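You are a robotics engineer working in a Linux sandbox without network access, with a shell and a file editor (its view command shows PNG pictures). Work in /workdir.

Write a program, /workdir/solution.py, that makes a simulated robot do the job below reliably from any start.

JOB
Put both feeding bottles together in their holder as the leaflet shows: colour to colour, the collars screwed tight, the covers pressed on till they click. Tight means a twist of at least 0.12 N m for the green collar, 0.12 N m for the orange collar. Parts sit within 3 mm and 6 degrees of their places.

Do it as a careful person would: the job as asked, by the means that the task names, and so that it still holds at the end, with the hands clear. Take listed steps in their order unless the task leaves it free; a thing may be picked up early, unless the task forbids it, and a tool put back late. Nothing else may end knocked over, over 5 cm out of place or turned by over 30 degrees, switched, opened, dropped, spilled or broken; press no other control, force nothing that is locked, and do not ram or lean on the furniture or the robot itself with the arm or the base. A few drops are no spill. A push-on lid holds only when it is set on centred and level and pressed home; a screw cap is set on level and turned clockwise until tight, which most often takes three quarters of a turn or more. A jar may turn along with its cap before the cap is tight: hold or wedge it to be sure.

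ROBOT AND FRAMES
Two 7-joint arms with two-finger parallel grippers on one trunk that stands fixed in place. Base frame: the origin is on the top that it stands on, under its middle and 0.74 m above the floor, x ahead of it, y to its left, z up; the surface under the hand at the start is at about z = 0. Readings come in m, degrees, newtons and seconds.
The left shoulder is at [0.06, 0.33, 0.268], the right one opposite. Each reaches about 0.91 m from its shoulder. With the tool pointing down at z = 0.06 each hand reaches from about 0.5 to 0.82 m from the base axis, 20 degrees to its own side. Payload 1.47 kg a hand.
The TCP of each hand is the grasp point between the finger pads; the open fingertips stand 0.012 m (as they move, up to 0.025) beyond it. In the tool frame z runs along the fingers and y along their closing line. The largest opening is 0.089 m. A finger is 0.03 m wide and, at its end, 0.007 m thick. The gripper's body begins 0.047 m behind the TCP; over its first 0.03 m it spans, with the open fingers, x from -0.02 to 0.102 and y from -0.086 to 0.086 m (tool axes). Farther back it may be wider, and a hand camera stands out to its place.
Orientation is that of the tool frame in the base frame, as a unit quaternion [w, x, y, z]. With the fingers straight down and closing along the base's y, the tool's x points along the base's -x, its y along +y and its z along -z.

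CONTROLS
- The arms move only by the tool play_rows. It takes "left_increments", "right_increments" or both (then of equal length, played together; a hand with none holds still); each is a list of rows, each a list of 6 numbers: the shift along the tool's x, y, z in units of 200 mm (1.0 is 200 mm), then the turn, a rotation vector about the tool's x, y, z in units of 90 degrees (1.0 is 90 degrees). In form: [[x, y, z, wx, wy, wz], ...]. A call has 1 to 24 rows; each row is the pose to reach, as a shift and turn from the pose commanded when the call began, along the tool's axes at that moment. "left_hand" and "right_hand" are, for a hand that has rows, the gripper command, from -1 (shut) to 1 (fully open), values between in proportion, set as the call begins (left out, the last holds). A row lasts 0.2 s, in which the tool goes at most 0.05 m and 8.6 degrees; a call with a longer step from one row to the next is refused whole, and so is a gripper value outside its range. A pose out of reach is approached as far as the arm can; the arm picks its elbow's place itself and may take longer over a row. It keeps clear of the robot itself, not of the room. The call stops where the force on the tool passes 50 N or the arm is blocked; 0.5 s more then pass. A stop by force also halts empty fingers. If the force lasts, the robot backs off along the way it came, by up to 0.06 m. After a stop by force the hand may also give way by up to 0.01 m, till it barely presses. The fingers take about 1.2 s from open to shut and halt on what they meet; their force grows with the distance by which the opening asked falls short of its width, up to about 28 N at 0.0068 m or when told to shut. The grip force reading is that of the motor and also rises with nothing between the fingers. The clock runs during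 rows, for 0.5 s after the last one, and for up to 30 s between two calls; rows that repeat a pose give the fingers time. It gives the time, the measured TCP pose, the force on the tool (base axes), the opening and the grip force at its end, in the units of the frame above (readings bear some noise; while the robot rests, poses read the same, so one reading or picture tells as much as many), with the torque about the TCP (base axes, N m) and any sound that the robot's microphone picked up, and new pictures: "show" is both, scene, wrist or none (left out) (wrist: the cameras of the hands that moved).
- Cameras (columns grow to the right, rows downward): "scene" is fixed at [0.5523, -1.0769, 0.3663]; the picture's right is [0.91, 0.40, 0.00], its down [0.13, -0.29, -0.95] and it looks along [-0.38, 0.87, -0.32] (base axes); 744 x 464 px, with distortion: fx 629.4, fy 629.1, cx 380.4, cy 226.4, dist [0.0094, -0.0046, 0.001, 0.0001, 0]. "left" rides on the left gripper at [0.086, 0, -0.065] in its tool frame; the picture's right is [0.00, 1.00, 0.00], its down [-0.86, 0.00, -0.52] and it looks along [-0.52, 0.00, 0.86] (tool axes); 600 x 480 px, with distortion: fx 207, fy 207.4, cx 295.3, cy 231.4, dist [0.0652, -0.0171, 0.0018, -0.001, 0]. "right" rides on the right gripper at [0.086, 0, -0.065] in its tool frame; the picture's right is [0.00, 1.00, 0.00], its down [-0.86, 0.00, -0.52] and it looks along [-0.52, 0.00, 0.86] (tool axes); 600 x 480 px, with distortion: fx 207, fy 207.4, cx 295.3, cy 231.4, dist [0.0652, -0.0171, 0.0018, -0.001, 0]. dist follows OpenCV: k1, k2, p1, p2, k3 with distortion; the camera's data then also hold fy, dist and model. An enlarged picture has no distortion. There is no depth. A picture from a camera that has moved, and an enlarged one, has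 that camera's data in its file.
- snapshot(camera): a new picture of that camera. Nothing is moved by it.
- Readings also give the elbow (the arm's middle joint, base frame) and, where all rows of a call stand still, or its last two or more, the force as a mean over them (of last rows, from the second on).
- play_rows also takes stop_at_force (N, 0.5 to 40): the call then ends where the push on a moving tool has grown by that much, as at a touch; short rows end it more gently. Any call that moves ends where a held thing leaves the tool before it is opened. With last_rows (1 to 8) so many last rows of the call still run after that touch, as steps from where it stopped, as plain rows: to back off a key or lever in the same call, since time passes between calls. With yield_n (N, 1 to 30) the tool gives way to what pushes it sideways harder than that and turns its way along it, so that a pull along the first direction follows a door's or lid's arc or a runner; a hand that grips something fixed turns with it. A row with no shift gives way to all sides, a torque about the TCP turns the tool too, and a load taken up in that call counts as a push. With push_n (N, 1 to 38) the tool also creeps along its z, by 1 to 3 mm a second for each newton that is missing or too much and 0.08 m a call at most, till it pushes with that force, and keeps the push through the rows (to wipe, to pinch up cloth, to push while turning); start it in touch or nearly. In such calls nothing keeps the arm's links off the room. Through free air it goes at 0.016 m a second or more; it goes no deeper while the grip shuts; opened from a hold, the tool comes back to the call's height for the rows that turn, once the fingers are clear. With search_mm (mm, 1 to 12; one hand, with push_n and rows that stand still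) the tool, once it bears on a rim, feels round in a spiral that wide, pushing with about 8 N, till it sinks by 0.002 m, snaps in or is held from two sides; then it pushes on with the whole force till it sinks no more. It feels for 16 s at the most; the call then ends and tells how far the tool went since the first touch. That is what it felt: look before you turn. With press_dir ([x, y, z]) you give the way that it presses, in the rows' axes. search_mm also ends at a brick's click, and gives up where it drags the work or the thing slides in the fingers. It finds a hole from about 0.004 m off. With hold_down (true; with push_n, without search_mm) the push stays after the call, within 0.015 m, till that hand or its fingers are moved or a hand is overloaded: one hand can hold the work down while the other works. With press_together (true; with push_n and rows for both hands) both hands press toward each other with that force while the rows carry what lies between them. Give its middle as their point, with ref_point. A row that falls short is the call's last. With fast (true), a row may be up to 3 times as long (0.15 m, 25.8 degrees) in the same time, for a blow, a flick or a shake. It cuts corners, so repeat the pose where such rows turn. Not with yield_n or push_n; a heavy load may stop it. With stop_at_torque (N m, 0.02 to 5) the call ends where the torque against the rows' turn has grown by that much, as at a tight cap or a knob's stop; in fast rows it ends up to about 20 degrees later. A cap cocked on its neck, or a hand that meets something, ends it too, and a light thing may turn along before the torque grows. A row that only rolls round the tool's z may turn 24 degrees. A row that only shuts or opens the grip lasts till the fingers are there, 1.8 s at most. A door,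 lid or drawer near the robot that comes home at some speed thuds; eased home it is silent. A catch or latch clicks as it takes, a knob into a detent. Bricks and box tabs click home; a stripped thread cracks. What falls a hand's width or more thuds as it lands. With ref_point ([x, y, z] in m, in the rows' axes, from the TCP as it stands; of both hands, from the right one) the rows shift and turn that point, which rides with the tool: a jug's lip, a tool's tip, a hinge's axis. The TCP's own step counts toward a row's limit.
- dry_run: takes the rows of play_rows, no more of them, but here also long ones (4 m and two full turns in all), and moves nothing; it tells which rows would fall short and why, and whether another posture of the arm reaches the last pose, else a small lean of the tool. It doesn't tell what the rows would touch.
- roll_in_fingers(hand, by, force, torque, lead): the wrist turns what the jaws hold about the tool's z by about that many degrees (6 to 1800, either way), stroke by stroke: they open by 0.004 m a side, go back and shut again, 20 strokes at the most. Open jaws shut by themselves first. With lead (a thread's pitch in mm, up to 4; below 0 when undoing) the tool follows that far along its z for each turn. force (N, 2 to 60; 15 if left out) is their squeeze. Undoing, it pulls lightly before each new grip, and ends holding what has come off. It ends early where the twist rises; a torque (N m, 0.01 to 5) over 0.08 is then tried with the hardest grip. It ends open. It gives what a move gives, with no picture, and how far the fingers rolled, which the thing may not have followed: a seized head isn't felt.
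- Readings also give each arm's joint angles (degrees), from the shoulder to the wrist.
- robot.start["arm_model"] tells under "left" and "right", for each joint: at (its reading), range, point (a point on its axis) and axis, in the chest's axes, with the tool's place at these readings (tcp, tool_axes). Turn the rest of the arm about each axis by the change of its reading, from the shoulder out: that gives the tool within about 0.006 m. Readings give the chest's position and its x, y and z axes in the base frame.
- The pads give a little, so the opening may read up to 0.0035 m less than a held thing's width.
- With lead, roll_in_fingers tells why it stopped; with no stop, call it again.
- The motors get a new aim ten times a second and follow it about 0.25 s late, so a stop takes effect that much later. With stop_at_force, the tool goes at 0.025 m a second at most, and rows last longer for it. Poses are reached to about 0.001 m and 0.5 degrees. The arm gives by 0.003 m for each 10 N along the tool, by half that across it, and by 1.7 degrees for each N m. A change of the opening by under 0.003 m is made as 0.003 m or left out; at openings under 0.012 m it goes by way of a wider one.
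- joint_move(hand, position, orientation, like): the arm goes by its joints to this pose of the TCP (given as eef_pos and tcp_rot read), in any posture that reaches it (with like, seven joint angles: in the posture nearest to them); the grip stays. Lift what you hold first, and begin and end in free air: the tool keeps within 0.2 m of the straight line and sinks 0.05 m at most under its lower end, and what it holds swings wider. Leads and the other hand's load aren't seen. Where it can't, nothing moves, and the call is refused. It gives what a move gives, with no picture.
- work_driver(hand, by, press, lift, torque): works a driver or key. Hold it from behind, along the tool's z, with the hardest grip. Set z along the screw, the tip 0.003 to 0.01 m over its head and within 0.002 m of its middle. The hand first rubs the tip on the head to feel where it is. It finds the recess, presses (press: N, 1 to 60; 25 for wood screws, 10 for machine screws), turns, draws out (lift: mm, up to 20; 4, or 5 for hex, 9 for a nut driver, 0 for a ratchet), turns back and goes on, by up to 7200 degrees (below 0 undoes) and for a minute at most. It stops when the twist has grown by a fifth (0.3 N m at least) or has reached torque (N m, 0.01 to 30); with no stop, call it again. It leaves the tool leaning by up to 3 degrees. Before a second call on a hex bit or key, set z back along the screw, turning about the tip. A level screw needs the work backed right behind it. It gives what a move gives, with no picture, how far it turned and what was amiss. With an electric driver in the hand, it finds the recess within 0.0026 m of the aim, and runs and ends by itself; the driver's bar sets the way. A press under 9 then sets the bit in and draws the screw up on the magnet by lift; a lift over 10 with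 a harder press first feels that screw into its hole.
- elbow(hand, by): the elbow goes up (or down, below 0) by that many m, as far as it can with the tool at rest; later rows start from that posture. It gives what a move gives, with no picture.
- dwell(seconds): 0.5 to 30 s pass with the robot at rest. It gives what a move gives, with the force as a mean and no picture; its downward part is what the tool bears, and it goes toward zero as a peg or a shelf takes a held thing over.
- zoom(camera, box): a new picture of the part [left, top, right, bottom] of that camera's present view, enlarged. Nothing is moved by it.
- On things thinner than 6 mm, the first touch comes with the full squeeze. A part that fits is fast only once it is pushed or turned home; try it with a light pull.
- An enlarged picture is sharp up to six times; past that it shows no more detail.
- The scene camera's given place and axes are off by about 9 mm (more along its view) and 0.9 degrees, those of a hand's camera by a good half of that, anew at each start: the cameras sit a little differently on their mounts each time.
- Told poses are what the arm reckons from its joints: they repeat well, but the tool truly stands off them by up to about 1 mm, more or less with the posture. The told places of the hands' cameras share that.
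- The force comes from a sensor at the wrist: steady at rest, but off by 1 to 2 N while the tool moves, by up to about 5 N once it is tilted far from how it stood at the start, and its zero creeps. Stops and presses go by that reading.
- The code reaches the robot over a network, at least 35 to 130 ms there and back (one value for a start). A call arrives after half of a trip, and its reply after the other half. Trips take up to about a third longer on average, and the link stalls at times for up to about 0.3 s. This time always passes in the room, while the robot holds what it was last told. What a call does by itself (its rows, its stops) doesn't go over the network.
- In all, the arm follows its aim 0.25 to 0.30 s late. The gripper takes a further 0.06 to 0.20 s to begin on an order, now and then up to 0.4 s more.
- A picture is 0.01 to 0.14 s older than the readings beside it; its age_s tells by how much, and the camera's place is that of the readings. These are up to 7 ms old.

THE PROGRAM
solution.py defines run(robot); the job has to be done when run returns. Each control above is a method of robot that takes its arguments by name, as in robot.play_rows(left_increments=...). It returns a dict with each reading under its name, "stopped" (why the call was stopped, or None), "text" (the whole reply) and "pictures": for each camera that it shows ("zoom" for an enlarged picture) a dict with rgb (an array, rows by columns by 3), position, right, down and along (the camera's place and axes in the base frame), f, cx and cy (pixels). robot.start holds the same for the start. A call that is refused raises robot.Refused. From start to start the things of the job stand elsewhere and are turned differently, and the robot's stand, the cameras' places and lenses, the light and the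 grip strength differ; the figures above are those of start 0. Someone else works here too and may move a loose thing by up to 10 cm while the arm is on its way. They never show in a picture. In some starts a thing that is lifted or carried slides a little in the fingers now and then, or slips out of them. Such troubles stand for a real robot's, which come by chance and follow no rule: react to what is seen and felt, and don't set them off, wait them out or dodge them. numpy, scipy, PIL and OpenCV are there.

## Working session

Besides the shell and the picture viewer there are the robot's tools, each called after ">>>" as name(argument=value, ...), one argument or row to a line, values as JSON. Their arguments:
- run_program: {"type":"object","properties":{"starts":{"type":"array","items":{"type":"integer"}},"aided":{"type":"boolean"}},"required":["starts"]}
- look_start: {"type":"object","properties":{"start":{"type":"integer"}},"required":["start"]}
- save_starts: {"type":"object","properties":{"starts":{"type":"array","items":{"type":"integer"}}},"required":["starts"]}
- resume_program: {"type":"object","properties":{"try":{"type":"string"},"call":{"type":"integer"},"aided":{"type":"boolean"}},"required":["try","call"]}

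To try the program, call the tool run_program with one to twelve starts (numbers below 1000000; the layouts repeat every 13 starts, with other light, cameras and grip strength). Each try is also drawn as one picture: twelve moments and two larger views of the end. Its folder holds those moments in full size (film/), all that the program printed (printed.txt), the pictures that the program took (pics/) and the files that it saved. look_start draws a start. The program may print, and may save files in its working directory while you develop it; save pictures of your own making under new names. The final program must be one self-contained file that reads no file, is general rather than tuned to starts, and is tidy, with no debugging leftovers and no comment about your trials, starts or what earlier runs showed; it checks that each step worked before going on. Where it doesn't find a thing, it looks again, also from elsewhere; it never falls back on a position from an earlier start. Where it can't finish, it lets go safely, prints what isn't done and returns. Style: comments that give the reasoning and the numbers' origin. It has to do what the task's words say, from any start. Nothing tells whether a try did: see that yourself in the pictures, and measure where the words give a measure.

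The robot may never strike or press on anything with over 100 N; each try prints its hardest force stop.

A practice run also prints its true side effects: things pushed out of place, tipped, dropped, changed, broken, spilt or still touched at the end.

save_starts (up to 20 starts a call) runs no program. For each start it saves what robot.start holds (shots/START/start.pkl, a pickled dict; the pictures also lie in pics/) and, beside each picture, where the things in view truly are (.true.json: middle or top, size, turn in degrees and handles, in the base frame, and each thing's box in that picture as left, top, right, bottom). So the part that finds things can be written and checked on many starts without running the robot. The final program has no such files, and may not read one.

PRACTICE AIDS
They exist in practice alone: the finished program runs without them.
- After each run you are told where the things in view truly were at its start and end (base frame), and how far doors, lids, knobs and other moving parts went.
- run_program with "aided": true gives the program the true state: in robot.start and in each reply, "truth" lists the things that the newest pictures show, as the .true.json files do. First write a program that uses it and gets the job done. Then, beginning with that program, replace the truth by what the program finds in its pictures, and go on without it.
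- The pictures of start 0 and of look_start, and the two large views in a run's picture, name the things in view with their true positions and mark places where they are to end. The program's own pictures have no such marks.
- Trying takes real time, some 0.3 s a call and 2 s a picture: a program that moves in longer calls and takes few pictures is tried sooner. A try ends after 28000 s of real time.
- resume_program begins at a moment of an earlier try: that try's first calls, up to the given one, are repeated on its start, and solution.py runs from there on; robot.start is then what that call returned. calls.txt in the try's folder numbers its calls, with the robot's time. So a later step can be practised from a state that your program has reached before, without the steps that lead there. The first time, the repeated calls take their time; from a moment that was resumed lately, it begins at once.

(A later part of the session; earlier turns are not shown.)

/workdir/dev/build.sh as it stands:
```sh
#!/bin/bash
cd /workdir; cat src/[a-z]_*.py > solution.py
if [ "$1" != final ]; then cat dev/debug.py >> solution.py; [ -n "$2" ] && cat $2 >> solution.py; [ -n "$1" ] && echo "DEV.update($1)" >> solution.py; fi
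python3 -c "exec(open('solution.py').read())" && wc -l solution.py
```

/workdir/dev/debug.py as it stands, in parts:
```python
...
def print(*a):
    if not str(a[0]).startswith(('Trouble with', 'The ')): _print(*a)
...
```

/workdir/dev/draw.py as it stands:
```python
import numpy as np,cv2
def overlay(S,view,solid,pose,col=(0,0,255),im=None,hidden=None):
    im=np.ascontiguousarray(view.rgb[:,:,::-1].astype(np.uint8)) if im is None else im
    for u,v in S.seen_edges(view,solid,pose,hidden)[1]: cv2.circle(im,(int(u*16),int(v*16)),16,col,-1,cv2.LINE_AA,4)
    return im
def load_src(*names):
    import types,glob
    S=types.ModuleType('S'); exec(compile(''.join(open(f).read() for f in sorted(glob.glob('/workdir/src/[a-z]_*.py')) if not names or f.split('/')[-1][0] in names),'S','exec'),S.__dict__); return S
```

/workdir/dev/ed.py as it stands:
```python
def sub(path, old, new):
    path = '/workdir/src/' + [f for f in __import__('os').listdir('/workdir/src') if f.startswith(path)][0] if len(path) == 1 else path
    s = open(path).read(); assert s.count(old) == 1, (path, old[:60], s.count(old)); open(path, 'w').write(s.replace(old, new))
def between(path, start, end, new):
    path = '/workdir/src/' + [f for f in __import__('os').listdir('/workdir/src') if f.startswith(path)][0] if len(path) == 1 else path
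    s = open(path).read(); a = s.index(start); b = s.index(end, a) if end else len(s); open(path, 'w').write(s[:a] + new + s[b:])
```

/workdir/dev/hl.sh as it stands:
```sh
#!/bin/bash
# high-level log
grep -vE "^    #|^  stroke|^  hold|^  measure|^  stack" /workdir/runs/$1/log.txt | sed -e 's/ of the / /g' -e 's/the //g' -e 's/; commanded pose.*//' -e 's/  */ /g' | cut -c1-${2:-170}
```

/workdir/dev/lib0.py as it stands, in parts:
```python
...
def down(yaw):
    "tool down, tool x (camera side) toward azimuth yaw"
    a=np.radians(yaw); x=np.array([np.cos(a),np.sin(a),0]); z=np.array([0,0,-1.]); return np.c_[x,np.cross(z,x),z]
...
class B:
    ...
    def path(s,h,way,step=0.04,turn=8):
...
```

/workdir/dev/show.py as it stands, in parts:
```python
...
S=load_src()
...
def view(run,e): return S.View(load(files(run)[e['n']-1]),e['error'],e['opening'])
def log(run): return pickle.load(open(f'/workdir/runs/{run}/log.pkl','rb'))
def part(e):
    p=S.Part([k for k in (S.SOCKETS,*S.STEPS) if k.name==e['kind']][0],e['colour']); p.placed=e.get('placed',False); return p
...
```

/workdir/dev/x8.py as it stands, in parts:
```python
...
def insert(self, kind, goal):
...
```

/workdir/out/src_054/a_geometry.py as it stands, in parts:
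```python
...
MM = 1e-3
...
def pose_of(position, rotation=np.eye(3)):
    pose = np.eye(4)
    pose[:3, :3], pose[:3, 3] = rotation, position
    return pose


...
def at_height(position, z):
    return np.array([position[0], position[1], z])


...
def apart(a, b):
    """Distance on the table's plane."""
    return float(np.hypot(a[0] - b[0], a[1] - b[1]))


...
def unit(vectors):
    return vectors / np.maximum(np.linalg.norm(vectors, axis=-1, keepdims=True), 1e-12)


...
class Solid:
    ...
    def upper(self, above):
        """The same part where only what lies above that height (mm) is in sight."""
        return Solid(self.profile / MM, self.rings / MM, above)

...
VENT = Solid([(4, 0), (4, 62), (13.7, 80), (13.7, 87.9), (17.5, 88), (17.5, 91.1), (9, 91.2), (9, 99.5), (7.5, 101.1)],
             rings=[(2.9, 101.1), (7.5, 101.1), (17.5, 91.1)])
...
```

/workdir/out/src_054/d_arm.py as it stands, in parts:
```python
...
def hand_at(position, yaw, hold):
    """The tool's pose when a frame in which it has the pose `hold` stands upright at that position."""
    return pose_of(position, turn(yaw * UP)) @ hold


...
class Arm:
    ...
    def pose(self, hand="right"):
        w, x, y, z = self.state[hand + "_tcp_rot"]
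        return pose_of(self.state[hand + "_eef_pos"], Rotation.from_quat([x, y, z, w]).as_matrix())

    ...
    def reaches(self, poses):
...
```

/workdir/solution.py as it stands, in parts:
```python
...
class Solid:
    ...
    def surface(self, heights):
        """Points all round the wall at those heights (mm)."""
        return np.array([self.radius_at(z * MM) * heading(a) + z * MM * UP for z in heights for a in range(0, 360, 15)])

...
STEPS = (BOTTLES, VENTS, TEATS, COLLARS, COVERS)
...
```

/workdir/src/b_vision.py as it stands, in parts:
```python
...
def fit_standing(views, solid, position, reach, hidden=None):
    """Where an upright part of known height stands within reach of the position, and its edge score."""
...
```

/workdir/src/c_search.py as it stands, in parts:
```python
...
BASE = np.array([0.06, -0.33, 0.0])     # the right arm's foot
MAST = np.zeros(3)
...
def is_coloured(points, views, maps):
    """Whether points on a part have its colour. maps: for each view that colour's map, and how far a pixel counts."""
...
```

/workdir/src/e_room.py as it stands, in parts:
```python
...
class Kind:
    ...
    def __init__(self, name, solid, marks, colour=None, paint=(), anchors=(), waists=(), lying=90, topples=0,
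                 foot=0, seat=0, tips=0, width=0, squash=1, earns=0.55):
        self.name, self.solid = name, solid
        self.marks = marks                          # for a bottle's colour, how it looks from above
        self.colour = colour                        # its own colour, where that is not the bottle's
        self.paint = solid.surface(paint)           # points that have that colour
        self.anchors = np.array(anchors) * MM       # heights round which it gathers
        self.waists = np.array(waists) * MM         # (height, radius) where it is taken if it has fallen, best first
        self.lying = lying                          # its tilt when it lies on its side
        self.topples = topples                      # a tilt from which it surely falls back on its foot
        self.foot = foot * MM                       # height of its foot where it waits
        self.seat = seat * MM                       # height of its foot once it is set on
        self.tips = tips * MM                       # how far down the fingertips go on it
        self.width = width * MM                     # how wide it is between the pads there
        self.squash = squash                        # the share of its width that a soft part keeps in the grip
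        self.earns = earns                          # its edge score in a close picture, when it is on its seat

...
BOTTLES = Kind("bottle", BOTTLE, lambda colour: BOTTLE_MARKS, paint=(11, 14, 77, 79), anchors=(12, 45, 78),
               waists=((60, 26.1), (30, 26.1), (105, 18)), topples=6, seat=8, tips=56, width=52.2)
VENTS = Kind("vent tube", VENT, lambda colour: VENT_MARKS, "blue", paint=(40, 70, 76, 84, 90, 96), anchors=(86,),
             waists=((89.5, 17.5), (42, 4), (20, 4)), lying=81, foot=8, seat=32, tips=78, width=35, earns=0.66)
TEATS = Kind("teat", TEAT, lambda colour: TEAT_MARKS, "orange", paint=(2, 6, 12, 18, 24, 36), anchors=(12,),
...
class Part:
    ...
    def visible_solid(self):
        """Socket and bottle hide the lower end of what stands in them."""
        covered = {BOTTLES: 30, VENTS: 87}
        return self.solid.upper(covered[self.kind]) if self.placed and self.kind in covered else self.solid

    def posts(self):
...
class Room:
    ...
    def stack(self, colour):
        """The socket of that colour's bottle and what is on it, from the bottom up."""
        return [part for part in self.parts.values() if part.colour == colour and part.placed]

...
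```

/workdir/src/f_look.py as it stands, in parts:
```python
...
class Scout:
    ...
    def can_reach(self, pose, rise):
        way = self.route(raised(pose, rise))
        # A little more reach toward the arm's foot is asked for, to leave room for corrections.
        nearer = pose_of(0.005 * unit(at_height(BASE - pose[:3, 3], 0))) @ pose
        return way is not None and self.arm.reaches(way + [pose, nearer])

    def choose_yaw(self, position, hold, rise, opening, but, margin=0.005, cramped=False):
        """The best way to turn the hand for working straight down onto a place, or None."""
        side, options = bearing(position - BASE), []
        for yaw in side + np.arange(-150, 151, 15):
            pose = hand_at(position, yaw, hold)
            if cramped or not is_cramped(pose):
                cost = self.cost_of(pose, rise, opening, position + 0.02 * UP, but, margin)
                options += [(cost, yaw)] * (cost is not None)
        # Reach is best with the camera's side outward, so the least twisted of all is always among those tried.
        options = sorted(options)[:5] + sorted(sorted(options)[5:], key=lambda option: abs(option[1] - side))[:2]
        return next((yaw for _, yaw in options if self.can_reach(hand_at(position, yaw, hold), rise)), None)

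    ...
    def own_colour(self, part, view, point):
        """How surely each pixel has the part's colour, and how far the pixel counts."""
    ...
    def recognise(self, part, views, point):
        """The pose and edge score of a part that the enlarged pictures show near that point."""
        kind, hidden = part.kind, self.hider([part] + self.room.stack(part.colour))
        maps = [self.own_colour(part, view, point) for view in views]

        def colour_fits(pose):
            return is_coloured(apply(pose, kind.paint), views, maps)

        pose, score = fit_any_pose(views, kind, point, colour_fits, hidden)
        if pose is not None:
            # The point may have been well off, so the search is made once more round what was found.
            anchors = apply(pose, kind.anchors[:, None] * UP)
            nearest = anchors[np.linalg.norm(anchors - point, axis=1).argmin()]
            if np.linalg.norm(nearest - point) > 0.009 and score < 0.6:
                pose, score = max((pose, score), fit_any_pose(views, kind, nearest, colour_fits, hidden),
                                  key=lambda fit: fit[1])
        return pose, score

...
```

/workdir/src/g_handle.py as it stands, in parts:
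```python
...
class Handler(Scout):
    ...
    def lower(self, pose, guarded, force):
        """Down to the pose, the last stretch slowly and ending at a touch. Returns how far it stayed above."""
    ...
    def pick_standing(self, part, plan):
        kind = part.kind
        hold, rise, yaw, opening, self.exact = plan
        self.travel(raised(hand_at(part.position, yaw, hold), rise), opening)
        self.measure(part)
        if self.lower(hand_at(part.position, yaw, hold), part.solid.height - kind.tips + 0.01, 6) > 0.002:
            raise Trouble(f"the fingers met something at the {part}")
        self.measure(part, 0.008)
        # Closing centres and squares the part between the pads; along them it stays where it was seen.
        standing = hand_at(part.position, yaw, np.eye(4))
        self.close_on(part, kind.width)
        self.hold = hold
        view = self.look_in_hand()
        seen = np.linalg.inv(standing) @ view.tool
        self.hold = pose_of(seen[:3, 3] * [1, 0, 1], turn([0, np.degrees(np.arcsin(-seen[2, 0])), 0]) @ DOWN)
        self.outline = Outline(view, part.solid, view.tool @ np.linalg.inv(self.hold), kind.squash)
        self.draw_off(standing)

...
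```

```bash
cd /workdir; python3 - <<'E'
import sys; sys.path.insert(0,'dev')
from ed import *
sub('f', '''        # A little more reach toward the arm's foot is asked for, to leave room for corrections.
        nearer = pose_of(0.005 * unit(at_height(BASE - pose[:3, 3], 0))) @ pose
        return way is not None and self.arm.reaches(way + [pose, nearer])
''', '''        # A little more reach toward the arm's foot and the mast is asked for, to leave room for corrections.
        nearer = [pose_of(0.005 * unit(at_height(post - pose[:3, 3], 0))) @ pose for post in (BASE, MAST)]
        return way is not None and self.arm.reaches(way + [pose] + nearer)
''')
sub('f', '''        # Reach is best with the camera's side outward, so the least twisted of all is always among those tried.
        options = sorted(options)[:5] + sorted(sorted(options)[5:], key=lambda option: abs(option[1] - side))[:2]
''', '''        options.sort()
        # Beside the mast few ways are open, and all are tried. Elsewhere reach is best with the hand little twisted.
        if apart(position, MAST) > 0.16:
            options[5:] = sorted(options[5:], key=lambda option: abs(option[1] - side))[:2]
''')
sub('g', '''        if self.lower(hand_at(part.position, yaw, hold), part.solid.height - kind.tips + 0.01, 6) > 0.002:
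            raise''', '''        short = self.lower(hand_at(part.position, yaw, hold), part.solid.height - kind.tips + 0.01, 6)
        # At the end of its reach the arm may stay a little high without a touch; the hold is measured anyway.
        if short > (0.002 if self.arm.state["stopped"] else 0.006):
            raise''')
E
ls dev; dev/hl.sh 057_start102 | head -40; grep -l "log.pkl" dev/*.py
```

```text
build.sh
cal1.py
col1.py
debug.py
draw.py
e1.py
e2.py
e3.py
e4.py
e5.py
e6.py
e7.py
e8.py
e9.py
ed.py
hl.sh
lib0.py
margins.py
mont.py
pics.py
pp.py
shape.py
show.py
side.py
t1.py
t10.py
t11.py
t12.py
t13.py
t14.py
t15.py
t16.py
t2.py
t20.py
t21.py
t3.py
t4.py
t6.py
t7.py
t8.py
t9.py
tight.py
tr.sh
x1.py
x2.py
x3.py
x4.py
x5.py
x6.py
x7.py
x8.py
look_round #1
 found ['socg [216, -245]', 'soco [268, -340]', 'botg [195, -117]', 'boto [448, -280]', 'veng [294, -146]', 'veno [345, -194]', 'teag [142, -167]', 'teao [409, -479]', 'c
 found ['socg [216, -242]', 'soco [270, -338]', 'botg [195, -114]', 'boto [447, -280]', 'veng [294, -142]', 'veno [346, -190]', 'teag [141, -164]', 'teao [412, -475]', 'c
 camera [ 0.8 -2.3 -3.4] [-0.07, -0.4, -0.53]
pick_standing green bottle #38
put green bottle #45
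pick_standing orange bottle #57
put orange bottle #64
TESTWEDGE orange bottle wedge 10 foot [ 270.9 -337.1 24.9]
 TROUBLE TEST drop
look_round #74
 found ['socg [216, -241]', 'soco [270, -337]', 'veng [294, -142]', 'veno [346, -190]', 'teag [141, -164]', 'teao [412, -475]', 'colg [26, -194]', 'colo [417, -588]', 'co
search_for orange bottle #87
 inspect orange bottle pics[28, 29] at [ 280. -336. 10.] -> mid [ 263.1 -341.5 73.1] tilt 10 to -151 s=0.58 17s true [ 264. -341. 73.] tilt 9
pick_fallen orange bottle #94
 inspect orange bottle pics[30, 31] at [ 271. -336.7 86.6] -> mid [ 270.8 -336.4 64.3] tilt 1 to -82 s=0.53 14s true [ 272. -337. 64.] tilt 0
pick_standing vent tube green bottle #111
put vent tube green bottle #118
TESTWEDGE vent tube green bottle drop 4 foot [ 217. -244.6 131.2]
 TROUBLE TEST drop
look_round #127
 found ['socg [216, -241]', 'soco [270, -337]', 'veno [346, -190]', 'teag [141, -164]', 'teao [412, -475]', 'colg [26, -194]', 'colo [417, -588]', 'covg [50, -90]', 'covo
search_for vent tube green bottle #139
 inspect vent tube green bottle pics[42, 43] at [ 188. -216. 100.] -> mid [ 195.1 -270.6 42.3] tilt 121 to 127 s=0.18 7s true [ 218. -241. 83.] tilt 0
 inspect vent tube green bottle pics[44, 45] at [ 216.1 -241. 118. ] -> mid [ 217. -241.8 83.2] tilt 1 to 72 s=0.47 5s true [ 218. -241. 83.] tilt 0
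pick_standing vent tube orange bottle #154
put vent tube orange bottle #161
TESTWEDGE vent tube orange bottle drop 3 foot [ 272.1 -336.2 116.9]
 TROUBLE TEST drop
look_round #170
 found ['socg [216, -241]', 'soco [271, -337]', 'teag [141, -164]', 'teao [412, -475]', 'colg [26, -194]', 'colo [417, -588]', 'covg [50, -90]', 'covo [461, -384]'] missi
search_for vent tube orange bottle #182
 inspect vent tube orange bottle pics[56, 57] at [ 236. -320. 90.] -> mid [ 253.9 -266.9 17.3] tilt 78 to -81 s=0.16 7s true [ 218. -241. 83.] tilt 0
 inspect vent tube orange bottle pics[58, 59] at [ 270.9 -336.8 118. ] -> mid [ 275.1 -327.1 158.4] tilt 163 to -110 s=0.45 5s true [ 273. -337. 83.] tilt 0
pick_fallen vent tube orange bottle #195
set_down vent tube orange bottle #200
 inspect vent tube orange bottle pics[60, 61] at [ 295.2 -489.7 22.2] -> mid [ 277.4 -524.8 16.9] tilt 76 to 62 s=0.13 3s true [ 265. -513. 17.] tilt 78
 TROUBLE vent tube orange bottle is not where it was let go
look_round #213
 found ['socg [216, -241]', 'soco [271, -337]', 'teag [141, -164]', 'teao [412, -475]', 'colg [26, -194]', 'colo [417, -588]', 'covg [50, -90]', 'covo [461, -384]'] missi
dev/debug.py
dev/show.py
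```

```bash
cd /workdir; cat dev/show.py; cat dev/lib0.py | head -40; sed -n 1,60p dev/x8.py; grep -n "def is_coloured" -A16 src/c_*.py; grep -h "inspect vent" runs/05*/log.txt | grep " 118\. *\]" | wc -l
```

```text
import sys,glob,pickle,numpy as np,cv2
sys.path.insert(0,'/workdir/dev')
from draw import *; from pics import load; from mont import mont
S=load_src()
def files(run): return sorted([f for f in glob.glob(f'/workdir/runs/{run}/pics/*.png') if not f.split('/')[-1].startswith('000')],key=lambda f:int(f.split('/')[-1].split('_')[0]))
def view(run,e): return S.View(load(files(run)[e['n']-1]),e['error'],e['opening'])
def log(run): return pickle.load(open(f'/workdir/runs/{run}/log.pkl','rb'))
def part(e):
    p=S.Part([k for k in (S.SOCKETS,*S.STEPS) if k.name==e['kind']][0],e['colour']); p.placed=e.get('placed',False); return p
def drawn(run,n):
    es=[e for e in log(run) if e.get('n')==n]
    if not es: return cv2.imread(files(run)[n-1])
    e=es[-1]; return overlay(S,view(run,e),part(e).visible_solid,S.pose_of(e['q']) if e['what']=='measure' else e['fit'])
if __name__=='__main__':
    cols,scale=int(sys.argv[1]),float(sys.argv[2]); ims=[];L=[]
    for a in sys.argv[3:]:
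        if 'start' in a: run=a
        else: ims.append(drawn(run,int(a))); L.append(run[9:]+':'+a)
    mont(ims,cols,'/workdir/out/m1.png',scale,L)
import numpy as np, json, cv2, pickle, math
from scipy.spatial.transform import Rotation as Rot
np.set_printoptions(precision=4,suppress=True,linewidth=200)
def quat_R(q): return Rot.from_quat([q[1],q[2],q[3],q[0]]).as_matrix()
def R_quat(R):
    q=Rot.from_matrix(R).as_quat(); return [float(q[3]),float(q[0]),float(q[1]),float(q[2])]
def down(yaw):
    "tool down, tool x (camera side) toward azimuth yaw"
    a=np.radians(yaw); x=np.array([np.cos(a),np.sin(a),0]); z=np.array([0,0,-1.]); return np.c_[x,np.cross(z,x),z]
def lean(R,az,ang):
    "lean so that the hand's body goes toward azimuth az"
    a=np.radians(az); ax=np.array([-np.sin(a),np.cos(a),0]); return Rot.from_rotvec(ax*np.radians(ang)).as_matrix()@R
class B:
    def __init__(s,robot):
        s.r=robot; s.last=robot.start; s.truth=robot.start.get('truth'); s.log=[]
    def call(s,name,**k):
        r=getattr(s.r,name)(**k)
        if 'left_eef_pos' in r: s.last=r
        if r.get('truth'): s.truth=r['truth']
        return r
    def pose(s,h): return np.array(s.last[h+'_eef_pos']),quat_R(s.last[h+'_tcp_rot'])
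    def row(s,h,p,R):
        p0,R0=s.pose(h)
        return [float(v) for v in np.r_[R0.T@(p-p0)/0.2,Rot.from_matrix(R0.T@R).as_rotvec()/(np.pi/2)]]
    def path(s,h,way,step=0.04,turn=8):
        p0,R0=s.pose(h); out=[]
        for p,R in way:
            p=np.array(p,float); R=R0 if R is None else R
            w=Rot.from_matrix(R0.T@R).as_rotvec()
            n=max(1,int(np.ceil(max(np.linalg.norm(p-p0)/step,np.degrees(np.linalg.norm(w))/turn))))
            for i in range(1,n+1): out.append((p0+(p-p0)*i/n,R0@Rot.from_rotvec(w*i/n).as_matrix()))
            p0,R0=p,R
        return out
    def go(s,h,way,step=0.04,turn=8,grip=None,hold=0,**k):
        P=s.path(h,way,step,turn); P+= [P[-1]]*hold
        while P:
            c,P=P[:24],P[24:]
            kk={h+'_increments':[s.row(h,*x) for x in c]}
            if grip is not None: kk[h+'_hand']=grip
            r=s.call('play_rows',**kk,**k)
X = dict(rng=None, left={})
_ins = Job.insert
def insert(self, kind, goal):
    part = self.held
    if X['rng'] is None:
        X['rng'] = rng = np.random.default_rng(int(abs(self.arm.camera_error[0, 3]) * 1e5) + DEV.get('seed', 0))
        X['left'] = {(k, c): 'wedge' if k is BOTTLES else 'drop' for k in STEPS for c in COLOURS if rng.random() < DEV['p'].get(k.name, 0)}
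    rng = X['rng']
    what = X['left'].pop((kind, part.colour), None)
    if what:
        seat, wait = self.seat_of(part); now = goal @ np.linalg.inv(self.hold)
        for _ in range(20):
            side = rng.uniform(0, 360); tilt = rng.uniform(7, 16) if what == 'wedge' else rng.uniform(0, 8)
            z = 0.036 if what == 'wedge' else seat[2] + wait * rng.uniform(0.6, 1)
            tool = pose_of(at_height(seat, z) + (what != 'wedge') * rng.uniform(0, 0.006) * heading(rng.uniform(0, 360)), turn(tilt * heading(side)) @ now[:3, :3]) @ self.hold
            if self.room.clearance(self.swept([tool, raised(tool, -0.02), raised(tool, 0.05)], 0.07), [part] + self.room.stack(part.colour)) > 0.005 and self.arm.reaches([raised(tool, 0.03), raised(tool, -0.02)]): break
        self.arm.play([raised(tool, 0.02 * (what == 'wedge'))], length=0.01, stop_at_force=4)
        if what == 'wedge': self.arm.play([raised(tool, -0.025)], length=0.003, stop_at_force=rng.uniform(2, 5))
        say('TESTWEDGE', part, what, round(tilt), 'foot', (self.arm.pose() @ np.linalg.inv(self.hold))[:3, 3] * 1e3)
        self.arm.grip(2 * part.solid.radius + 0.02)
        self.arm.lift(0.06)
        raise Trouble('TEST drop')
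    _ins(self, kind, goal)
Job.insert = insert
def a_draw(self, r, pose):
    views, p0, q, s = N['fit']
    if views[0].n == N['pic'] and self.room.stack_under(pose[:3, 3]):
        say(f"  DRAW pic{views[0].n} score={s:.2f} ln={180-tilt_of(self.arm.pose()):.0f} F={self.arm.state['right_ft_force'][2]}", [(t['name'][:12], t['foot_top_z'][0], t['tilt']) for t in N['truth'] if apart(t['centre'], pose[:3, 3]) < 0.04])
wrap_method('draw_off', a_draw)
48:def is_coloured(points, views, maps):
49-    """Whether points on a part have its colour. maps: for each view that colour's map, and how far a pixel counts."""
50-    found, free = 0, 0
51-    for view, (colour, unclaimed) in zip(views, maps):
52-        pixels = view.project(points)[None]
53-        counts = sample(unclaimed, pixels)[0] * view.sees(points)
54-        found, free = found + counts @ sample(colour, pixels)[0], free + counts.sum()
55-    # Gloss and the part's own far side take away about half of it.
56-    return found / max(free, len(points) / 3) > 0.3
57-
58-
59-# What a part looks like from above: (colour, height, inner and outer radius in mm, share that is enough).
60-# A share of 0 means that the colour must be absent there.
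61-def collar_marks(colour):
62-    return [(colour, 20, 15, 22, 0.8), ("dark", 22, 0, 10, 0.8), (colour, 11, 32, 38, 0)]
63-
64-
14
```

```bash
cd /workdir; cat > dev/t22.py <<'E'
import sys,glob,os
sys.path.insert(0,'/workdir/dev')
from show import *
for d in sorted(glob.glob('/workdir/runs/0[345]*')):
    run=os.path.basename(d)
    try: L=log(run)
    except Exception: continue
    es=[e for e in L if e['what']=='inspect' and e['kind']=='vent tube' and abs(e['point'][2]-0.118)<0.0005]
    calls=sorted({e['call'] for e in es})
    for c in calls:
        g=[e for e in es if e['call']==c]
        try: views=[view(run,e) for e in g]
        except Exception as x: continue
        p=g[0]['point']; seat=S.at_height(p,0.032)
        pos,s=S.fit_standing(views,S.VENT.upper(87),seat,0.003)
        t=[(t['centre'],t['tilt']) for t in g[0]['truth'] if t['name'].endswith('vent tube') and S.apart(t['centre'],p)<0.04]
        print(run,c,f"seat {s:.2f} off {S.apart(pos,seat)*1e3:.1f} any {g[0]['score']:.2f}",t)
E
python3 dev/t22.py
```

```text
052_start106 441 seat 0.48 off 0.3 any 0.58 [([0.244, -0.166, 0.085], 10)]
057_start102 151 seat 0.60 off 1.0 any 0.47 [([0.218, -0.241, 0.083], 0)]
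057_start102 194 seat 0.58 off 1.0 any 0.45 [([0.273, -0.337, 0.083], 0)]
057_start103 146 seat 0.62 off 0.8 any 0.49 [([0.306, -0.368, 0.083], 0)]
057_start103 189 seat 0.59 off 0.8 any 0.45 [([0.337, -0.473, 0.083], 0)]
057_start105 179 seat 0.54 off 0.5 any 0.45 [([0.201, -0.283, 0.083], 0)]
057_start108 176 seat 0.62 off 1.0 any 0.51 [([0.217, -0.242, 0.083], 0)]
057_start108 219 seat 0.56 off 1.1 any 0.45 [([0.286, -0.33, 0.083], 0)]
057_start112 179 seat 0.64 off 0.7 any 0.49 [([0.231, -0.281, 0.083], 0)]
057_start112 222 seat 0.62 off 1.1 any 0.48 [([0.312, -0.356, 0.083], 0)]
057_start113 219 seat 0.64 off 1.0 any 0.50 [([0.26, -0.341, 0.083], 0)]
057_start115 171 seat 0.66 off 0.4 any 0.53 [([0.218, -0.24, 0.083], 0)]
057_start115 214 seat 0.61 off 1.0 any 0.48 [([0.272, -0.337, 0.083], 0)]
057_start118 181 seat 0.59 off 0.4 any 0.46 [([0.201, -0.283, 0.083], 0)]
```

```bash
cd /workdir; grep -n "def upper" -B2 -A10 src/a_*.py; grep -n "above" src/*.py | head -20
```

```text
105-        return np.array([self.radius_at(z * MM) * heading(a) + z * MM * UP for z in heights for a in range(0, 360, 15)])
106-
107:    def upper(self, above):
108-        """The same part where only what lies above that height (mm) is in sight."""
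109-        return Solid(self.profile / MM, self.rings / MM, above)
110-
111-    def edges(self, eye):
112-        """Points on the edges seen from the eye and each edge's direction, all in the part's frame."""
113-        reach, side = np.hypot(eye[0], eye[1]), np.arctan2(eye[1], eye[0])
114-        points, directions, outline = [], [], []
115-
116-        def add(r, z, angle, direction, on_outline):
117-            points.append(np.c_[r * np.cos(angle), r * np.sin(angle), z + 0 * angle])
src/a_geometry.py:92:    def __init__(self, profile, rings=(), above=-1.0):
src/a_geometry.py:96:        self.above = above * MM
src/a_geometry.py:107:    def upper(self, above):
src/a_geometry.py:108:        """The same part where only what lies above that height (mm) is in sight."""
src/a_geometry.py:109:        return Solid(self.profile / MM, self.rings / MM, above)
src/a_geometry.py:142:        keep = ~inside[:, steps > 0].any(1) & ~(outline & inside.any(1)) & (points[:, 2] > self.above)
src/a_geometry.py:163:SOCKET = Solid([(32.6, 0), (32.6, 34.2)], rings=[(32.6, 34.2), (28.8, 34.2)], above=30)
src/c_search.py:59:# What a part looks like from above: (colour, height, inner and outer radius in mm, share that is enough).
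src/e_room.py:11:        self.marks = marks                          # for a bottle's colour, how it looks from above
src/f_look.py:255:        low = max(solid.above, 0)
src/f_look.py:285:            paint = position + kind.paint[kind.paint[:, 2] > top.visible_solid.above]
src/g_handle.py:53:        """Down to the pose, the last stretch slowly and ending at a touch. Returns how far it stayed above."""
src/g_handle.py:195:            raise Trouble(f"the {self.held} caught {short / MM:.0f} mm above its seat")
src/g_handle.py:253:                    # A vent tube cannot stand: held by its flange from above, it goes straight into its bottle.
src/g_handle.py:350:                starts = ((above, pose_of((above - overhang) * UP - back * step) @ tool)
src/g_handle.py:351:                          for above in np.arange(0, overhang + 0.007, 0.006) for back in range(2, 7))
src/g_handle.py:352:                above, start = next((item for item in starts if is_free(item[1], [])), (0, None))
src/g_handle.py:357:                    shoves.append(((room_at(shift) - room_at(0)) * (1 if above < 0.007 else 0.3), start, end, shift))
```

```bash
cd /workdir; python3 - <<'E'
import sys; sys.path.insert(0,'dev')
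from ed import *
sub('e', '''                 foot=0, seat=0, tips=0, width=0, squash=1, earns=0.55):
        self.name, self.solid = name, solid
''', '''                 foot=0, seat=0, sunk=-1, tips=0, width=0, squash=1, earns=0.55):
        self.name, self.solid = name, solid
        self.head = solid.upper(sunk) if sunk > 0 else solid    # what stays in sight once it is in its place
''')
sub('e', '''        self.anchors = np.array(anchors) * MM ''', '''        self.head_paint = self.paint[self.paint[:, 2] > self.head.above]
        self.anchors = np.array(anchors) * MM ''')
sub('e', 'seat=8, tips=56,', 'seat=8, sunk=30, tips=56,')
sub('e', '''lying=81, foot=8, seat=32, tips=78, width=35, earns=0.66)''', '''lying=81, foot=8, seat=32, sunk=87, tips=78, width=35,
             earns=0.66)''')
sub('e', '''        """Socket and bottle hide the lower end of what stands in them."""
        covered = {BOTTLES: 30, VENTS: 87}
        return self.solid.upper(covered[self.kind]) if self.placed and self.kind in covered else self.solid
''', '''        return self.kind.head if self.placed else self.solid
''')
sub('e', 'sunk=-1,', 'sunk=0,')
sub('e', 'if sunk > 0 else solid    #', 'if sunk else solid    #')
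sub('f', '''            paint = position + kind.paint[kind.paint[:, 2] > top.visible_solid.above]
            if not is_coloured(paint, [view], [self.own_colour(top, view, position)]):
''', '''            if not is_coloured(position + kind.head_paint, [view], [self.own_colour(top, view, position)]):
''')
sub('f', '''        maps = [self.own_colour(part, view, point) for view in views]

        def colour_fits''', '''        maps = [self.own_colour(part, view, point) for view in views]
        seat = at_height(self.room.stack(part.colour)[0].position, kind.seat)
        if kind is VENTS and apart(point, seat) < 0.02:
            # In its bottle a vent tube shows only its head, which may pass for that of one upside down.
            position, score = fit_standing(views, kind.head, seat, 0.003, hidden)
            if score > 0.8 * kind.earns and is_coloured(position + kind.head_paint, views, maps):
                return pose_of(position), score

        def colour_fits''')
E
sed -n 88,108p src/a_*.py; sed -n 1,32p src/e_*.py; sed -n 1,400p dev/x8.py | tail -8; tail -3 runs/057_start102/printed.txt; ls runs/057_start102
```

```text
class Solid:
    """A round part. Profile and rings are (radius, height) in mm; rings are edges seen inside its outline."""

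    def __init__(self, profile, rings=(), above=-1.0):
        self.profile = np.array(profile, float) * MM
        self.rings = np.array(rings, float).reshape(-1, 2) * MM
        self.radius, self.height = self.profile.max(0)
        self.above = above * MM
        self.skin = np.array([r * heading(a) + z * UP for r, z in self.profile for a in range(0, 360, 30)])
        self.shell = np.r_[self.skin, self.surface(np.arange(0, self.height / MM, 4))]      # the same, closer set

    def radius_at(self, heights):
        return np.interp(heights, self.profile[:, 1], self.profile[:, 0], left=0, right=0)

    def surface(self, heights):
        """Points all round the wall at those heights (mm)."""
        return np.array([self.radius_at(z * MM) * heading(a) + z * MM * UP for z in heights for a in range(0, 360, 15)])

    def upper(self, above):
        """The same part where only what lies above that height (mm) is in sight."""


# ---------------------------------------------------------------- the things and the room they take

class Kind:
    """What all parts of one kind share. Lengths are given in mm; heights on the part count from its foot."""

    def __init__(self, name, solid, marks, colour=None, paint=(), anchors=(), waists=(), lying=90, topples=0,
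                 foot=0, seat=0, sunk=0, tips=0, width=0, squash=1, earns=0.55):
        self.name, self.solid = name, solid
        self.head = solid.upper(sunk) if sunk else solid    # what stays in sight once it is in its place
        self.marks = marks                          # for a bottle's colour, how it looks from above
        self.colour = colour                        # its own colour, where that is not the bottle's
        self.paint = solid.surface(paint)           # points that have that colour
        self.head_paint = self.paint[self.paint[:, 2] > self.head.above]
        self.anchors = np.array(anchors) * MM       # heights round which it gathers
        self.waists = np.array(waists) * MM         # (height, radius) where it is taken if it has fallen, best first
        self.lying = lying                          # its tilt when it lies on its side
        self.topples = topples                      # a tilt from which it surely falls back on its foot
        self.foot = foot * MM                       # height of its foot where it waits
        self.seat = seat * MM                       # height of its foot once it is set on
        self.tips = tips * MM                       # how far down the fingertips go on it
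        self.width = width * MM                     # how wide it is between the pads there
        self.squash = squash                        # the share of its width that a soft part keeps in the grip
        self.earns = earns                          # its edge score in a close picture, when it is on its seat

    def hold(self, lean):
        """The tool's pose in the part's frame. When it leans, the fingertips' low corner keeps their height."""
        sine = np.sin(np.radians(lean))
        tips = pose_of([-0.018 * sine, 0, self.tips + 0.015 * abs(sine)], turn([0, lean, 0]) @ DOWN)
        return tips @ pose_of([0, 0, -fingertip(self.width * self.squash)])

        raise Trouble('TEST drop')
    _ins(self, kind, goal)
Job.insert = insert
def a_draw(self, r, pose):
    views, p0, q, s = N['fit']
    if views[0].n == N['pic'] and self.room.stack_under(pose[:3, 3]):
        say(f"  DRAW pic{views[0].n} score={s:.2f} ln={180-tilt_of(self.arm.pose()):.0f} F={self.arm.state['right_ft_force'][2]}", [(t['name'][:12], t['foot_top_z'][0], t['tilt']) for t in N['truth'] if apart(t['centre'], pose[:3, 3]) < 0.04])
wrap_method('draw_off', a_draw)
EXC Stop('clock')
calls 885 pics 306 cpu 509s 431MB twists [] troubles: ['vent tube orange bottle is not where it was let go', 'vent tube orange bottle is nowhere to be seen', 'vent tube orange bottle is nowhere to be seen', 'vent tube orange bottle is nowhere to be seen', 'vent tube orange bottle is nowhere to be seen', 'vent tube orange bottle is nowhere to be seen', 'vent tube orange bottle is nowhere to be seen', 'vent tube orange bottle is nowhere to be seen']
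calls.txt
film
film.png
log.pkl
log.txt
pics
printed.txt
solution.py
states.pkl
```

```bash
cd /workdir; dev/build.sh final; awk 'length>120' solution.py; dev/build.sh "troubles=6, clock=640, p={'vent tube':1}" dev/x8.py
```

```text
Traceback (most recent call last):
  File "<string>", line 1, in <module>
    exec(open('solution.py').read())
    ~~~~^^^^^^^^^^^^^^^^^^^^^^^^^^^^
  File "<string>", line 856, in <module>
  File "<string>", line 830, in __init__
IndexError: too many indices for array: array is 1-dimensional, but 2 were indexed
Traceback (most recent call last):
  File "<string>", line 1, in <module>
    exec(open('solution.py').read())
    ~~~~^^^^^^^^^^^^^^^^^^^^^^^^^^^^
  File "<string>", line 856, in <module>
  File "<string>", line 830, in __init__
IndexError: too many indices for array: array is 1-dimensional, but 2 were indexed
```

>>> run_program(
  starts=[108,102],
  aided=true,
)

```text
start 108: the program crashed; ended at 0 s after 0 calls; force stops 0; side effects: none; picture: runs/059_start108/film.png
truly, at the start (base frame, m): bottle holder middle [0.251, -0.285, 0.017], turned -53.0 degrees; green feeding bottle middle [0.192, -0.081, 0.056], turned -45.0 degrees; vent tube middle [0.322, -0.195, 0.059], turned -45.0 degrees; teat middle [0.159, -0.15, 0.021], turned -18.0 degrees; orange feeding bottle middle [0.404, -0.364, 0.056], turned -47.0 degrees; vent tube middle [0.371, -0.244, 0.059], turned -45.0 degrees; teat middle [0.26, -0.461, 0.021], turned -79.0 degrees; green collar middle [0.012, -0.091, 0.011], turned 44.0 degrees; green teat cover middle [0.113, -0.015, 0.023], turned 34.0 degrees; orange collar middle [0.4, -0.517, 0.011], turned 15.0 degrees; orange teat cover middle [0.445, -0.428, 0.023], turned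 61.0 degrees; feeding bottle leaflet middle [0.444, -0.08, 0.133], turned -50.0 degrees; drying stand middle [0.346, -0.219, 0.022], turned -45.0 degrees
truly, at the end (base frame, m): bottle holder middle [0.251, -0.285, 0.017], turned -53.0 degrees; green feeding bottle middle [0.192, -0.081, 0.056], turned -45.0 degrees; vent tube middle [0.322, -0.195, 0.059], turned -45.0 degrees; teat middle [0.159, -0.15, 0.021], turned -18.0 degrees; orange feeding bottle middle [0.404, -0.364, 0.056], turned -47.0 degrees; vent tube middle [0.371, -0.244, 0.059], turned -45.0 degrees; teat middle [0.26, -0.461, 0.021], turned -79.0 degrees; green collar middle [0.012, -0.091, 0.011], turned 44.0 degrees; green teat cover middle [0.113, -0.015, 0.023], turned 34.0 degrees; orange collar middle [0.4, -0.517, 0.011], turned 15.0 degrees; orange teat cover middle [0.445, -0.428, 0.023], turned 61.0 degrees; feeding bottle leaflet middle [0.444, -0.08, 0.133], turned -50.0 degrees; drying stand middle [0.346, -0.219, 0.022], turned -45.0 degrees
Traceback (most recent call last):
  File "solution.py", line 856, in <module>
    SOCKETS = Kind("socket", SOCKET, lambda colour: SOCKET_MARKS)
  File "solution.py", line 830, in __init__
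    self.head_paint = self.paint[self.paint[:, 2] > self.head.above]
                                 ~~~~~~~~~~^^^^^^
IndexError: too many indices for array: array is 1-dimensional, but 2 were indexed

start 102: the program crashed; ended at 0 s after 0 calls; force stops 0; side effects: none; picture: runs/059_start102/film.png
truly, at the start (base frame, m): bottle holder middle [0.245, -0.289, 0.017], turned -61.0 degrees; green feeding bottle middle [0.196, -0.114, 0.056], turned -63.0 degrees; vent tube middle [0.296, -0.143, 0.059], turned -43.0 degrees; teat middle [0.143, -0.164, 0.021], turned -85.0 degrees; orange feeding bottle middle [0.451, -0.282, 0.056], turned -37.0 degrees; vent tube middle [0.347, -0.191, 0.059], turned -43.0 degrees; teat middle [0.413, -0.475, 0.021], turned -68.0 degrees; green teat cover middle [0.053, -0.09, 0.023], turned 73.0 degrees; orange collar middle [0.417, -0.588, 0.011], turned 45.0 degrees; orange teat cover middle [0.462, -0.384, 0.023], turned 73.0 degrees; feeding bottle leaflet middle [0.45, -0.052, 0.133], turned -49.0 degrees; drying stand middle [0.321, -0.167, 0.022], turned -43.0 degrees
truly, at the end (base frame, m): bottle holder middle [0.245, -0.289, 0.017], turned -61.0 degrees; green feeding bottle middle [0.196, -0.114, 0.056], turned -63.0 degrees; vent tube middle [0.296, -0.143, 0.059], turned -43.0 degrees; teat middle [0.143, -0.164, 0.021], turned -85.0 degrees; orange feeding bottle middle [0.451, -0.282, 0.056], turned -37.0 degrees; vent tube middle [0.347, -0.191, 0.059], turned -43.0 degrees; teat middle [0.413, -0.475, 0.021], turned -68.0 degrees; green teat cover middle [0.053, -0.09, 0.023], turned 73.0 degrees; orange collar middle [0.417, -0.588, 0.011], turned 45.0 degrees; orange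 teat cover middle [0.462, -0.384, 0.023], turned 73.0 degrees; feeding bottle leaflet middle [0.45, -0.052, 0.133], turned -49.0 degrees; drying stand middle [0.321, -0.167, 0.022], turned -43.0 degrees
Traceback (most recent call last):
  File "solution.py", line 856, in <module>
    SOCKETS = Kind("socket", SOCKET, lambda colour: SOCKET_MARKS)
  File "solution.py", line 830, in __init__
    self.head_paint = self.paint[self.paint[:, 2] > self.head.above]
                                 ~~~~~~~~~~^^^^^^
IndexError: too many indices for array: array is 1-dimensional, but 2 were indexed
```

```bash
cd /workdir; python3 - <<'E'
import sys; sys.path.insert(0,'dev')
from ed import *
sub('e', '''        self.head_paint = self.paint[self.paint[:, 2] > self.head.above]
''', '''        self.head_paint = solid.surface([height for height in paint if height > sunk])
''')
E
dev/build.sh final; awk 'length>120' solution.py; python3 -c "
exec(open('solution.py').read())
print([(k.name, k.head.above, k.head_paint.shape, k.paint.shape) for k in STEPS])"; dev/build.sh "troubles=6, clock=640, p={'vent tube':1}" dev/x8.py
```

```text
2040 solution.py
[('bottle', 0.03, (48, 3), (96, 3)), ('vent tube', 0.08700000000000001, (48, 3), (144, 3)), ('teat', -0.001, (144, 3), (144, 3)), ('collar', -0.001, (96, 3), (96, 3)), ('cover', -0.001, (120, 3), (120, 3))]
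2225 solution.py
```

>>> run_program(
  starts=[108,102],
  aided=true,
)

```text
start 108: the program ran to its end; ended at 494 s after 368 calls; force stops 0; side effects: none; picture: runs/060_start108/film.png
truly, at the start (base frame, m): bottle holder middle [0.251, -0.285, 0.017], turned -53.0 degrees; green feeding bottle middle [0.192, -0.081, 0.056], turned -45.0 degrees; vent tube middle [0.322, -0.195, 0.059], turned -45.0 degrees; teat middle [0.159, -0.15, 0.021], turned -18.0 degrees; orange feeding bottle middle [0.404, -0.364, 0.056], turned -47.0 degrees; vent tube middle [0.371, -0.244, 0.059], turned -45.0 degrees; teat middle [0.26, -0.461, 0.021], turned -79.0 degrees; green collar middle [0.012, -0.091, 0.011], turned 44.0 degrees; green teat cover middle [0.113, -0.015, 0.023], turned 34.0 degrees; orange collar middle [0.4, -0.517, 0.011], turned 15.0 degrees; orange teat cover middle [0.445, -0.428, 0.023], turned 61.0 degrees; feeding bottle leaflet middle [0.444, -0.08, 0.133], turned -50.0 degrees; drying stand middle [0.346, -0.219, 0.022], turned -45.0 degrees
truly, at the end (base frame, m): bottle holder middle [0.251, -0.284, 0.017], turned -53.0 degrees; green feeding bottle middle [0.219, -0.239, 0.064], turned -90.0 degrees; vent tube middle [0.219, -0.239, 0.083], turned -61.0 degrees; orange feeding bottle middle [0.285, -0.328, 0.064], turned -104.0 degrees; vent tube middle [0.285, -0.328, 0.083], turned -114.0 degrees; teat middle [0.285, -0.328, 0.144], turned -136.0 degrees; green collar middle [0.219, -0.239, 0.121], turned -178.0 degrees; green teat cover middle [0.219, -0.239, 0.149], turned 29.0 degrees; orange collar middle [0.285, -0.328, 0.121], turned 133.0 degrees; orange teat cover middle [0.285,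 -0.328, 0.149], turned 49.0 degrees; tea set leaflet middle [0.257, 0.54, 0.133], turned 135.0 degrees; drying stand middle [0.346, -0.219, 0.022], turned -45.0 degrees
Both bottles are put together.
calls 368 pics 95 cpu 50s 366MB twists [0.16, 0.3, 0.3] troubles: []

start 102: the program ran to its end; ended at 487 s after 354 calls; force stops 0; side effects: none; picture: runs/060_start102/film.png
truly, at the start (base frame, m): bottle holder middle [0.245, -0.289, 0.017], turned -61.0 degrees; green feeding bottle middle [0.196, -0.114, 0.056], turned -63.0 degrees; vent tube middle [0.296, -0.143, 0.059], turned -43.0 degrees; teat middle [0.143, -0.164, 0.021], turned -85.0 degrees; orange feeding bottle middle [0.451, -0.282, 0.056], turned -37.0 degrees; vent tube middle [0.347, -0.191, 0.059], turned -43.0 degrees; teat middle [0.413, -0.475, 0.021], turned -68.0 degrees; green teat cover middle [0.053, -0.09, 0.023], turned 73.0 degrees; orange collar middle [0.417, -0.588, 0.011], turned 45.0 degrees; orange teat cover middle [0.462, -0.384, 0.023], turned 73.0 degrees; feeding bottle leaflet middle [0.45, -0.052, 0.133], turned -49.0 degrees; drying stand middle [0.321, -0.167, 0.022], turned -43.0 degrees
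truly, at the end (base frame, m): bottle holder middle [0.245, -0.289, 0.017], turned -62.0 degrees; green feeding bottle middle [0.219, -0.241, 0.064], turned -97.0 degrees; vent tube middle [0.219, -0.24, 0.083], turned -36.0 degrees; orange feeding bottle middle [0.272, -0.338, 0.064], turned -93.0 degrees; vent tube middle [0.271, -0.337, 0.083], turned -120.0 degrees; teat middle [0.272, -0.337, 0.144], turned -127.0 degrees; green collar middle [0.219, -0.241, 0.121], turned 103.0 degrees; green teat cover middle [0.219, -0.241, 0.149], turned 39.0 degrees; orange collar middle [0.272, -0.338, 0.121], turned -177.0 degrees; orange teat cover middle [0.272, -0.338, 0.149], turned 46.0 degrees; tea set leaflet middle [0.257, 0.54, 0.133], turned 135.0 degrees
Both bottles are put together.
calls 354 pics 95 cpu 49s 365MB twists [0.3, 0.3] troubles: []
```

```bash
cd /workdir; dev/hl.sh 060_start108 130 | grep -vE "^pick_standing|^put" | head -30; echo; dev/hl.sh 060_start102 130 | grep -vE "^pick_standing|^put" | head -30; grep -n "pick_standing green collar" -A14 runs/060_start108/log.txt | cut -c1-190
```

```text
look_round #1
 found ['socg [211, -243]', 'soco [277, -327]', 'botg [185, -86]', 'boto [395, -355]', 'veng [313, -195]', 'veno [362, -244]', 'te
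 found ['socg [217, -241]', 'soco [284, -328]', 'botg [192, -80]', 'boto [404, -361]', 'veng [321, -193]', 'veno [371, -243]', 'te
 camera [ 3.3 -3.8 -9.6] [0.19, -0.18, -0.12]
TESTWEDGE vent tube green bottle drop 4 foot [ 216.1 -235.4 143.8]
 TROUBLE TEST drop
look_round #96
 found ['socg [216, -240]', 'soco [284, -327]', 'veno [371, -243]', 'teag [159, -150]', 'teao [260, -460]', 'colg [11, -91]', 'col
search_for vent tube green bottle #108
 inspect vent tube green bottle pics[34, 35] at [ 188. -216. 100.] -> mid [ 182.8 -244.1 45.9] tilt 159 to 164 s=0.18 7s true [ 21
 inspect vent tube green bottle pics[36, 37] at [ 216.1 -240.2 118. ] -> mid [ 216. -239.9 82.5] tilt 0 to 0 s=0.60 0s true [ 216.
TESTWEDGE vent tube orange bottle drop 3 foot [ 279.8 -326.3 106.3]
 TROUBLE TEST drop
look_round #139
 found ['socg [216, -240]', 'soco [284, -327]', 'teag [159, -150]', 'teao [260, -460]', 'colg [11, -91]', 'colo [400, -516]', 'cov
search_for vent tube orange bottle #151
 inspect vent tube orange bottle pics[48, 49] at [ 296. -364. 100.] -> mid [ 266.5 -313.8 118.2] tilt 135 to -65 s=0.23 9s true [ 
 inspect vent tube orange bottle pics[50, 51] at [ 283.6 -327.1 118. ] -> mid [ 283.2 -328.4 82.5] tilt 0 to 0 s=0.56 0s true [ 28
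screw green collar #229
screw orange collar #275
press green cover #328
press orange cover #358

look_round #1
 found ['socg [216, -245]', 'soco [268, -340]', 'botg [195, -117]', 'boto [447, -280]', 'veng [294, -146]', 'veno [345, -194]', 't
 found ['socg [217, -242]', 'soco [270, -338]', 'botg [195, -113]', 'boto [447, -280]', 'veng [295, -143]', 'veno [346, -190]', 't
 camera [ 0.4 -2. -3.2] [0.03, -0.29, -0.61]
TESTWEDGE vent tube green bottle drop 7 foot [ 217.1 -239.1 116.7]
 TROUBLE TEST drop
look_round #92
 found ['socg [217, -241]', 'soco [270, -338]', 'veno [346, -190]', 'teag [142, -164]', 'teao [413, -475]', 'colg [26, -193]', 'co
search_for vent tube green bottle #104
 inspect vent tube green bottle pics[34, 35] at [ 188. -216. 100.] -> mid [ 194.3 -271.1 36.7] tilt 121 to 123 s=0.17 7s true [ 21
 inspect vent tube green bottle pics[36, 37] at [ 217.5 -240.9 118. ] -> mid [ 216.7 -240.8 82.5] tilt 0 to 0 s=0.61 0s true [ 218
TESTWEDGE vent tube orange bottle drop 2 foot [ 265.7 -338.3 147.1]
 TROUBLE TEST drop
look_round #135
 found ['socg [217, -241]', 'soco [270, -338]', 'teag [142, -164]', 'teao [413, -475]', 'colg [26, -193]', 'colo [418, -588]', 'co
search_for vent tube orange bottle #147
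 inspect vent tube orange bottle pics[48, 49] at [ 236. -324. 100.] -> mid [ 249.8 -267.6 22.7] tilt 80 to -75 s=0.16 8s true [ 21
 inspect vent tube orange bottle pics[50, 51] at [ 270.3 -337.5 118. ] -> mid [ 269.6 -337.6 82.5] tilt 0 to 0 s=0.57 0s true [ 27
screw green collar #220
screw orange collar #266
press green cover #314
press orange cover #344
171:pick_standing green collar #212
172-    #213 t=252.4 [10, 0.5] p=[ 10.9 -90.7 151.4] tw=-45 ln=0.2 F=[0.1, -0.1, 0.2] T=0.01 w=66.4 g=0.1 e=497  
173-  measure green collar pic64 moved=[ 0.3 -0.1] score=0.68 err=[-0.6  0.3  0. ] tilt=0
174-    #215 t=254.2 [5] p=[ 11.9 -90.8  54.7] tw=-45 ln=0.1 F=[-0.4, -0.2, 0.1] T=0.01 w=66.4 g=0.1 e=545  
175-    #216 t=256.1 [6, 6] p=[ 11.8 -90.2  27. ] tw=-45 ln=0.3 F=[-0.1, -0.1, 0.3] T=0.01 w=66.4 g=0.1 e=558  
176-  measure green collar pic65 moved=[0.4 0.1] score=0.61 err=[-0.2  0.4  0. ] tilt=0
177-    #218 t=258.3 [1, -1.0] p=[ 11.9 -90.3  27.1] tw=-45 ln=0.3 F=[0.1, -0.2, 0.1] T=0.01 w=45.6 g=27.2 e=558  
178-put green collar #219
179-    #221 t=262.7 [17] p=[ 216.4 -239.   220.1] tw=30 ln=0.1 F=[0.1, 0.1, -0.1] T=0.01 w=45.6 g=26.8 e=432  
180-  stack teat of the green bottle pic67 moved=[0.2 0.1] scores=[0.65, 0.68] top=[ 0.1 -0.2] err=[-0.4  0.6  0. ] tilt=0
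181-  hold pic68 hold=[ 1.1  0.  27.3] exact=True  true-mine middle (tool) [-0.7  0.7 -0.3] tilt 0
182-    #224 t=264.6 [3] p=[ 217.7 -239.6  162.2] tw=30 ln=0.5 F=[0.0, -0.1, 0.2] T=0.01 w=45.6 g=27.9 e=429  
183-    #225 t=266.6 [5, 5] p=[ 217.2 -239.9  142.7] tw=30 ln=0.6 F=[-0.3, -0.3, 0.7] T=0.01 w=45.6 g=27.4 e=432 ['stopped in row 5 (right hand): the force on the tool changed by as much as 
184-    #226 t=267.8 [1, 0.38] p=[ 217.2 -239.9  142.6] tw=30 ln=0.6 F=[-0.2, 0.0, 0.1] T=0.02 w=61.6 g=0.1 e=432  
185-    #227 t=268.9 [2] p=[ 217.  -239.4  182.7] tw=30 ln=0.5 F=[-0.1, 0.3, 0.0] T=0.01 w=61.6 g=0.1 e=429  
```

```bash
cd /workdir; dev/build.sh final && awk 'length>120' solution.py; cp solution.py out/final_v3.py; grep -n "truth\|pickle\|open(\|DEV" solution.py; python3 -m pyflakes solution.py 2>/dev/null | head; nproc; uptime
```

```text
2040 solution.py
2
 03:00:36 up 21:21,  0 users,  load average: 0.16, 0.03, 0.01
```

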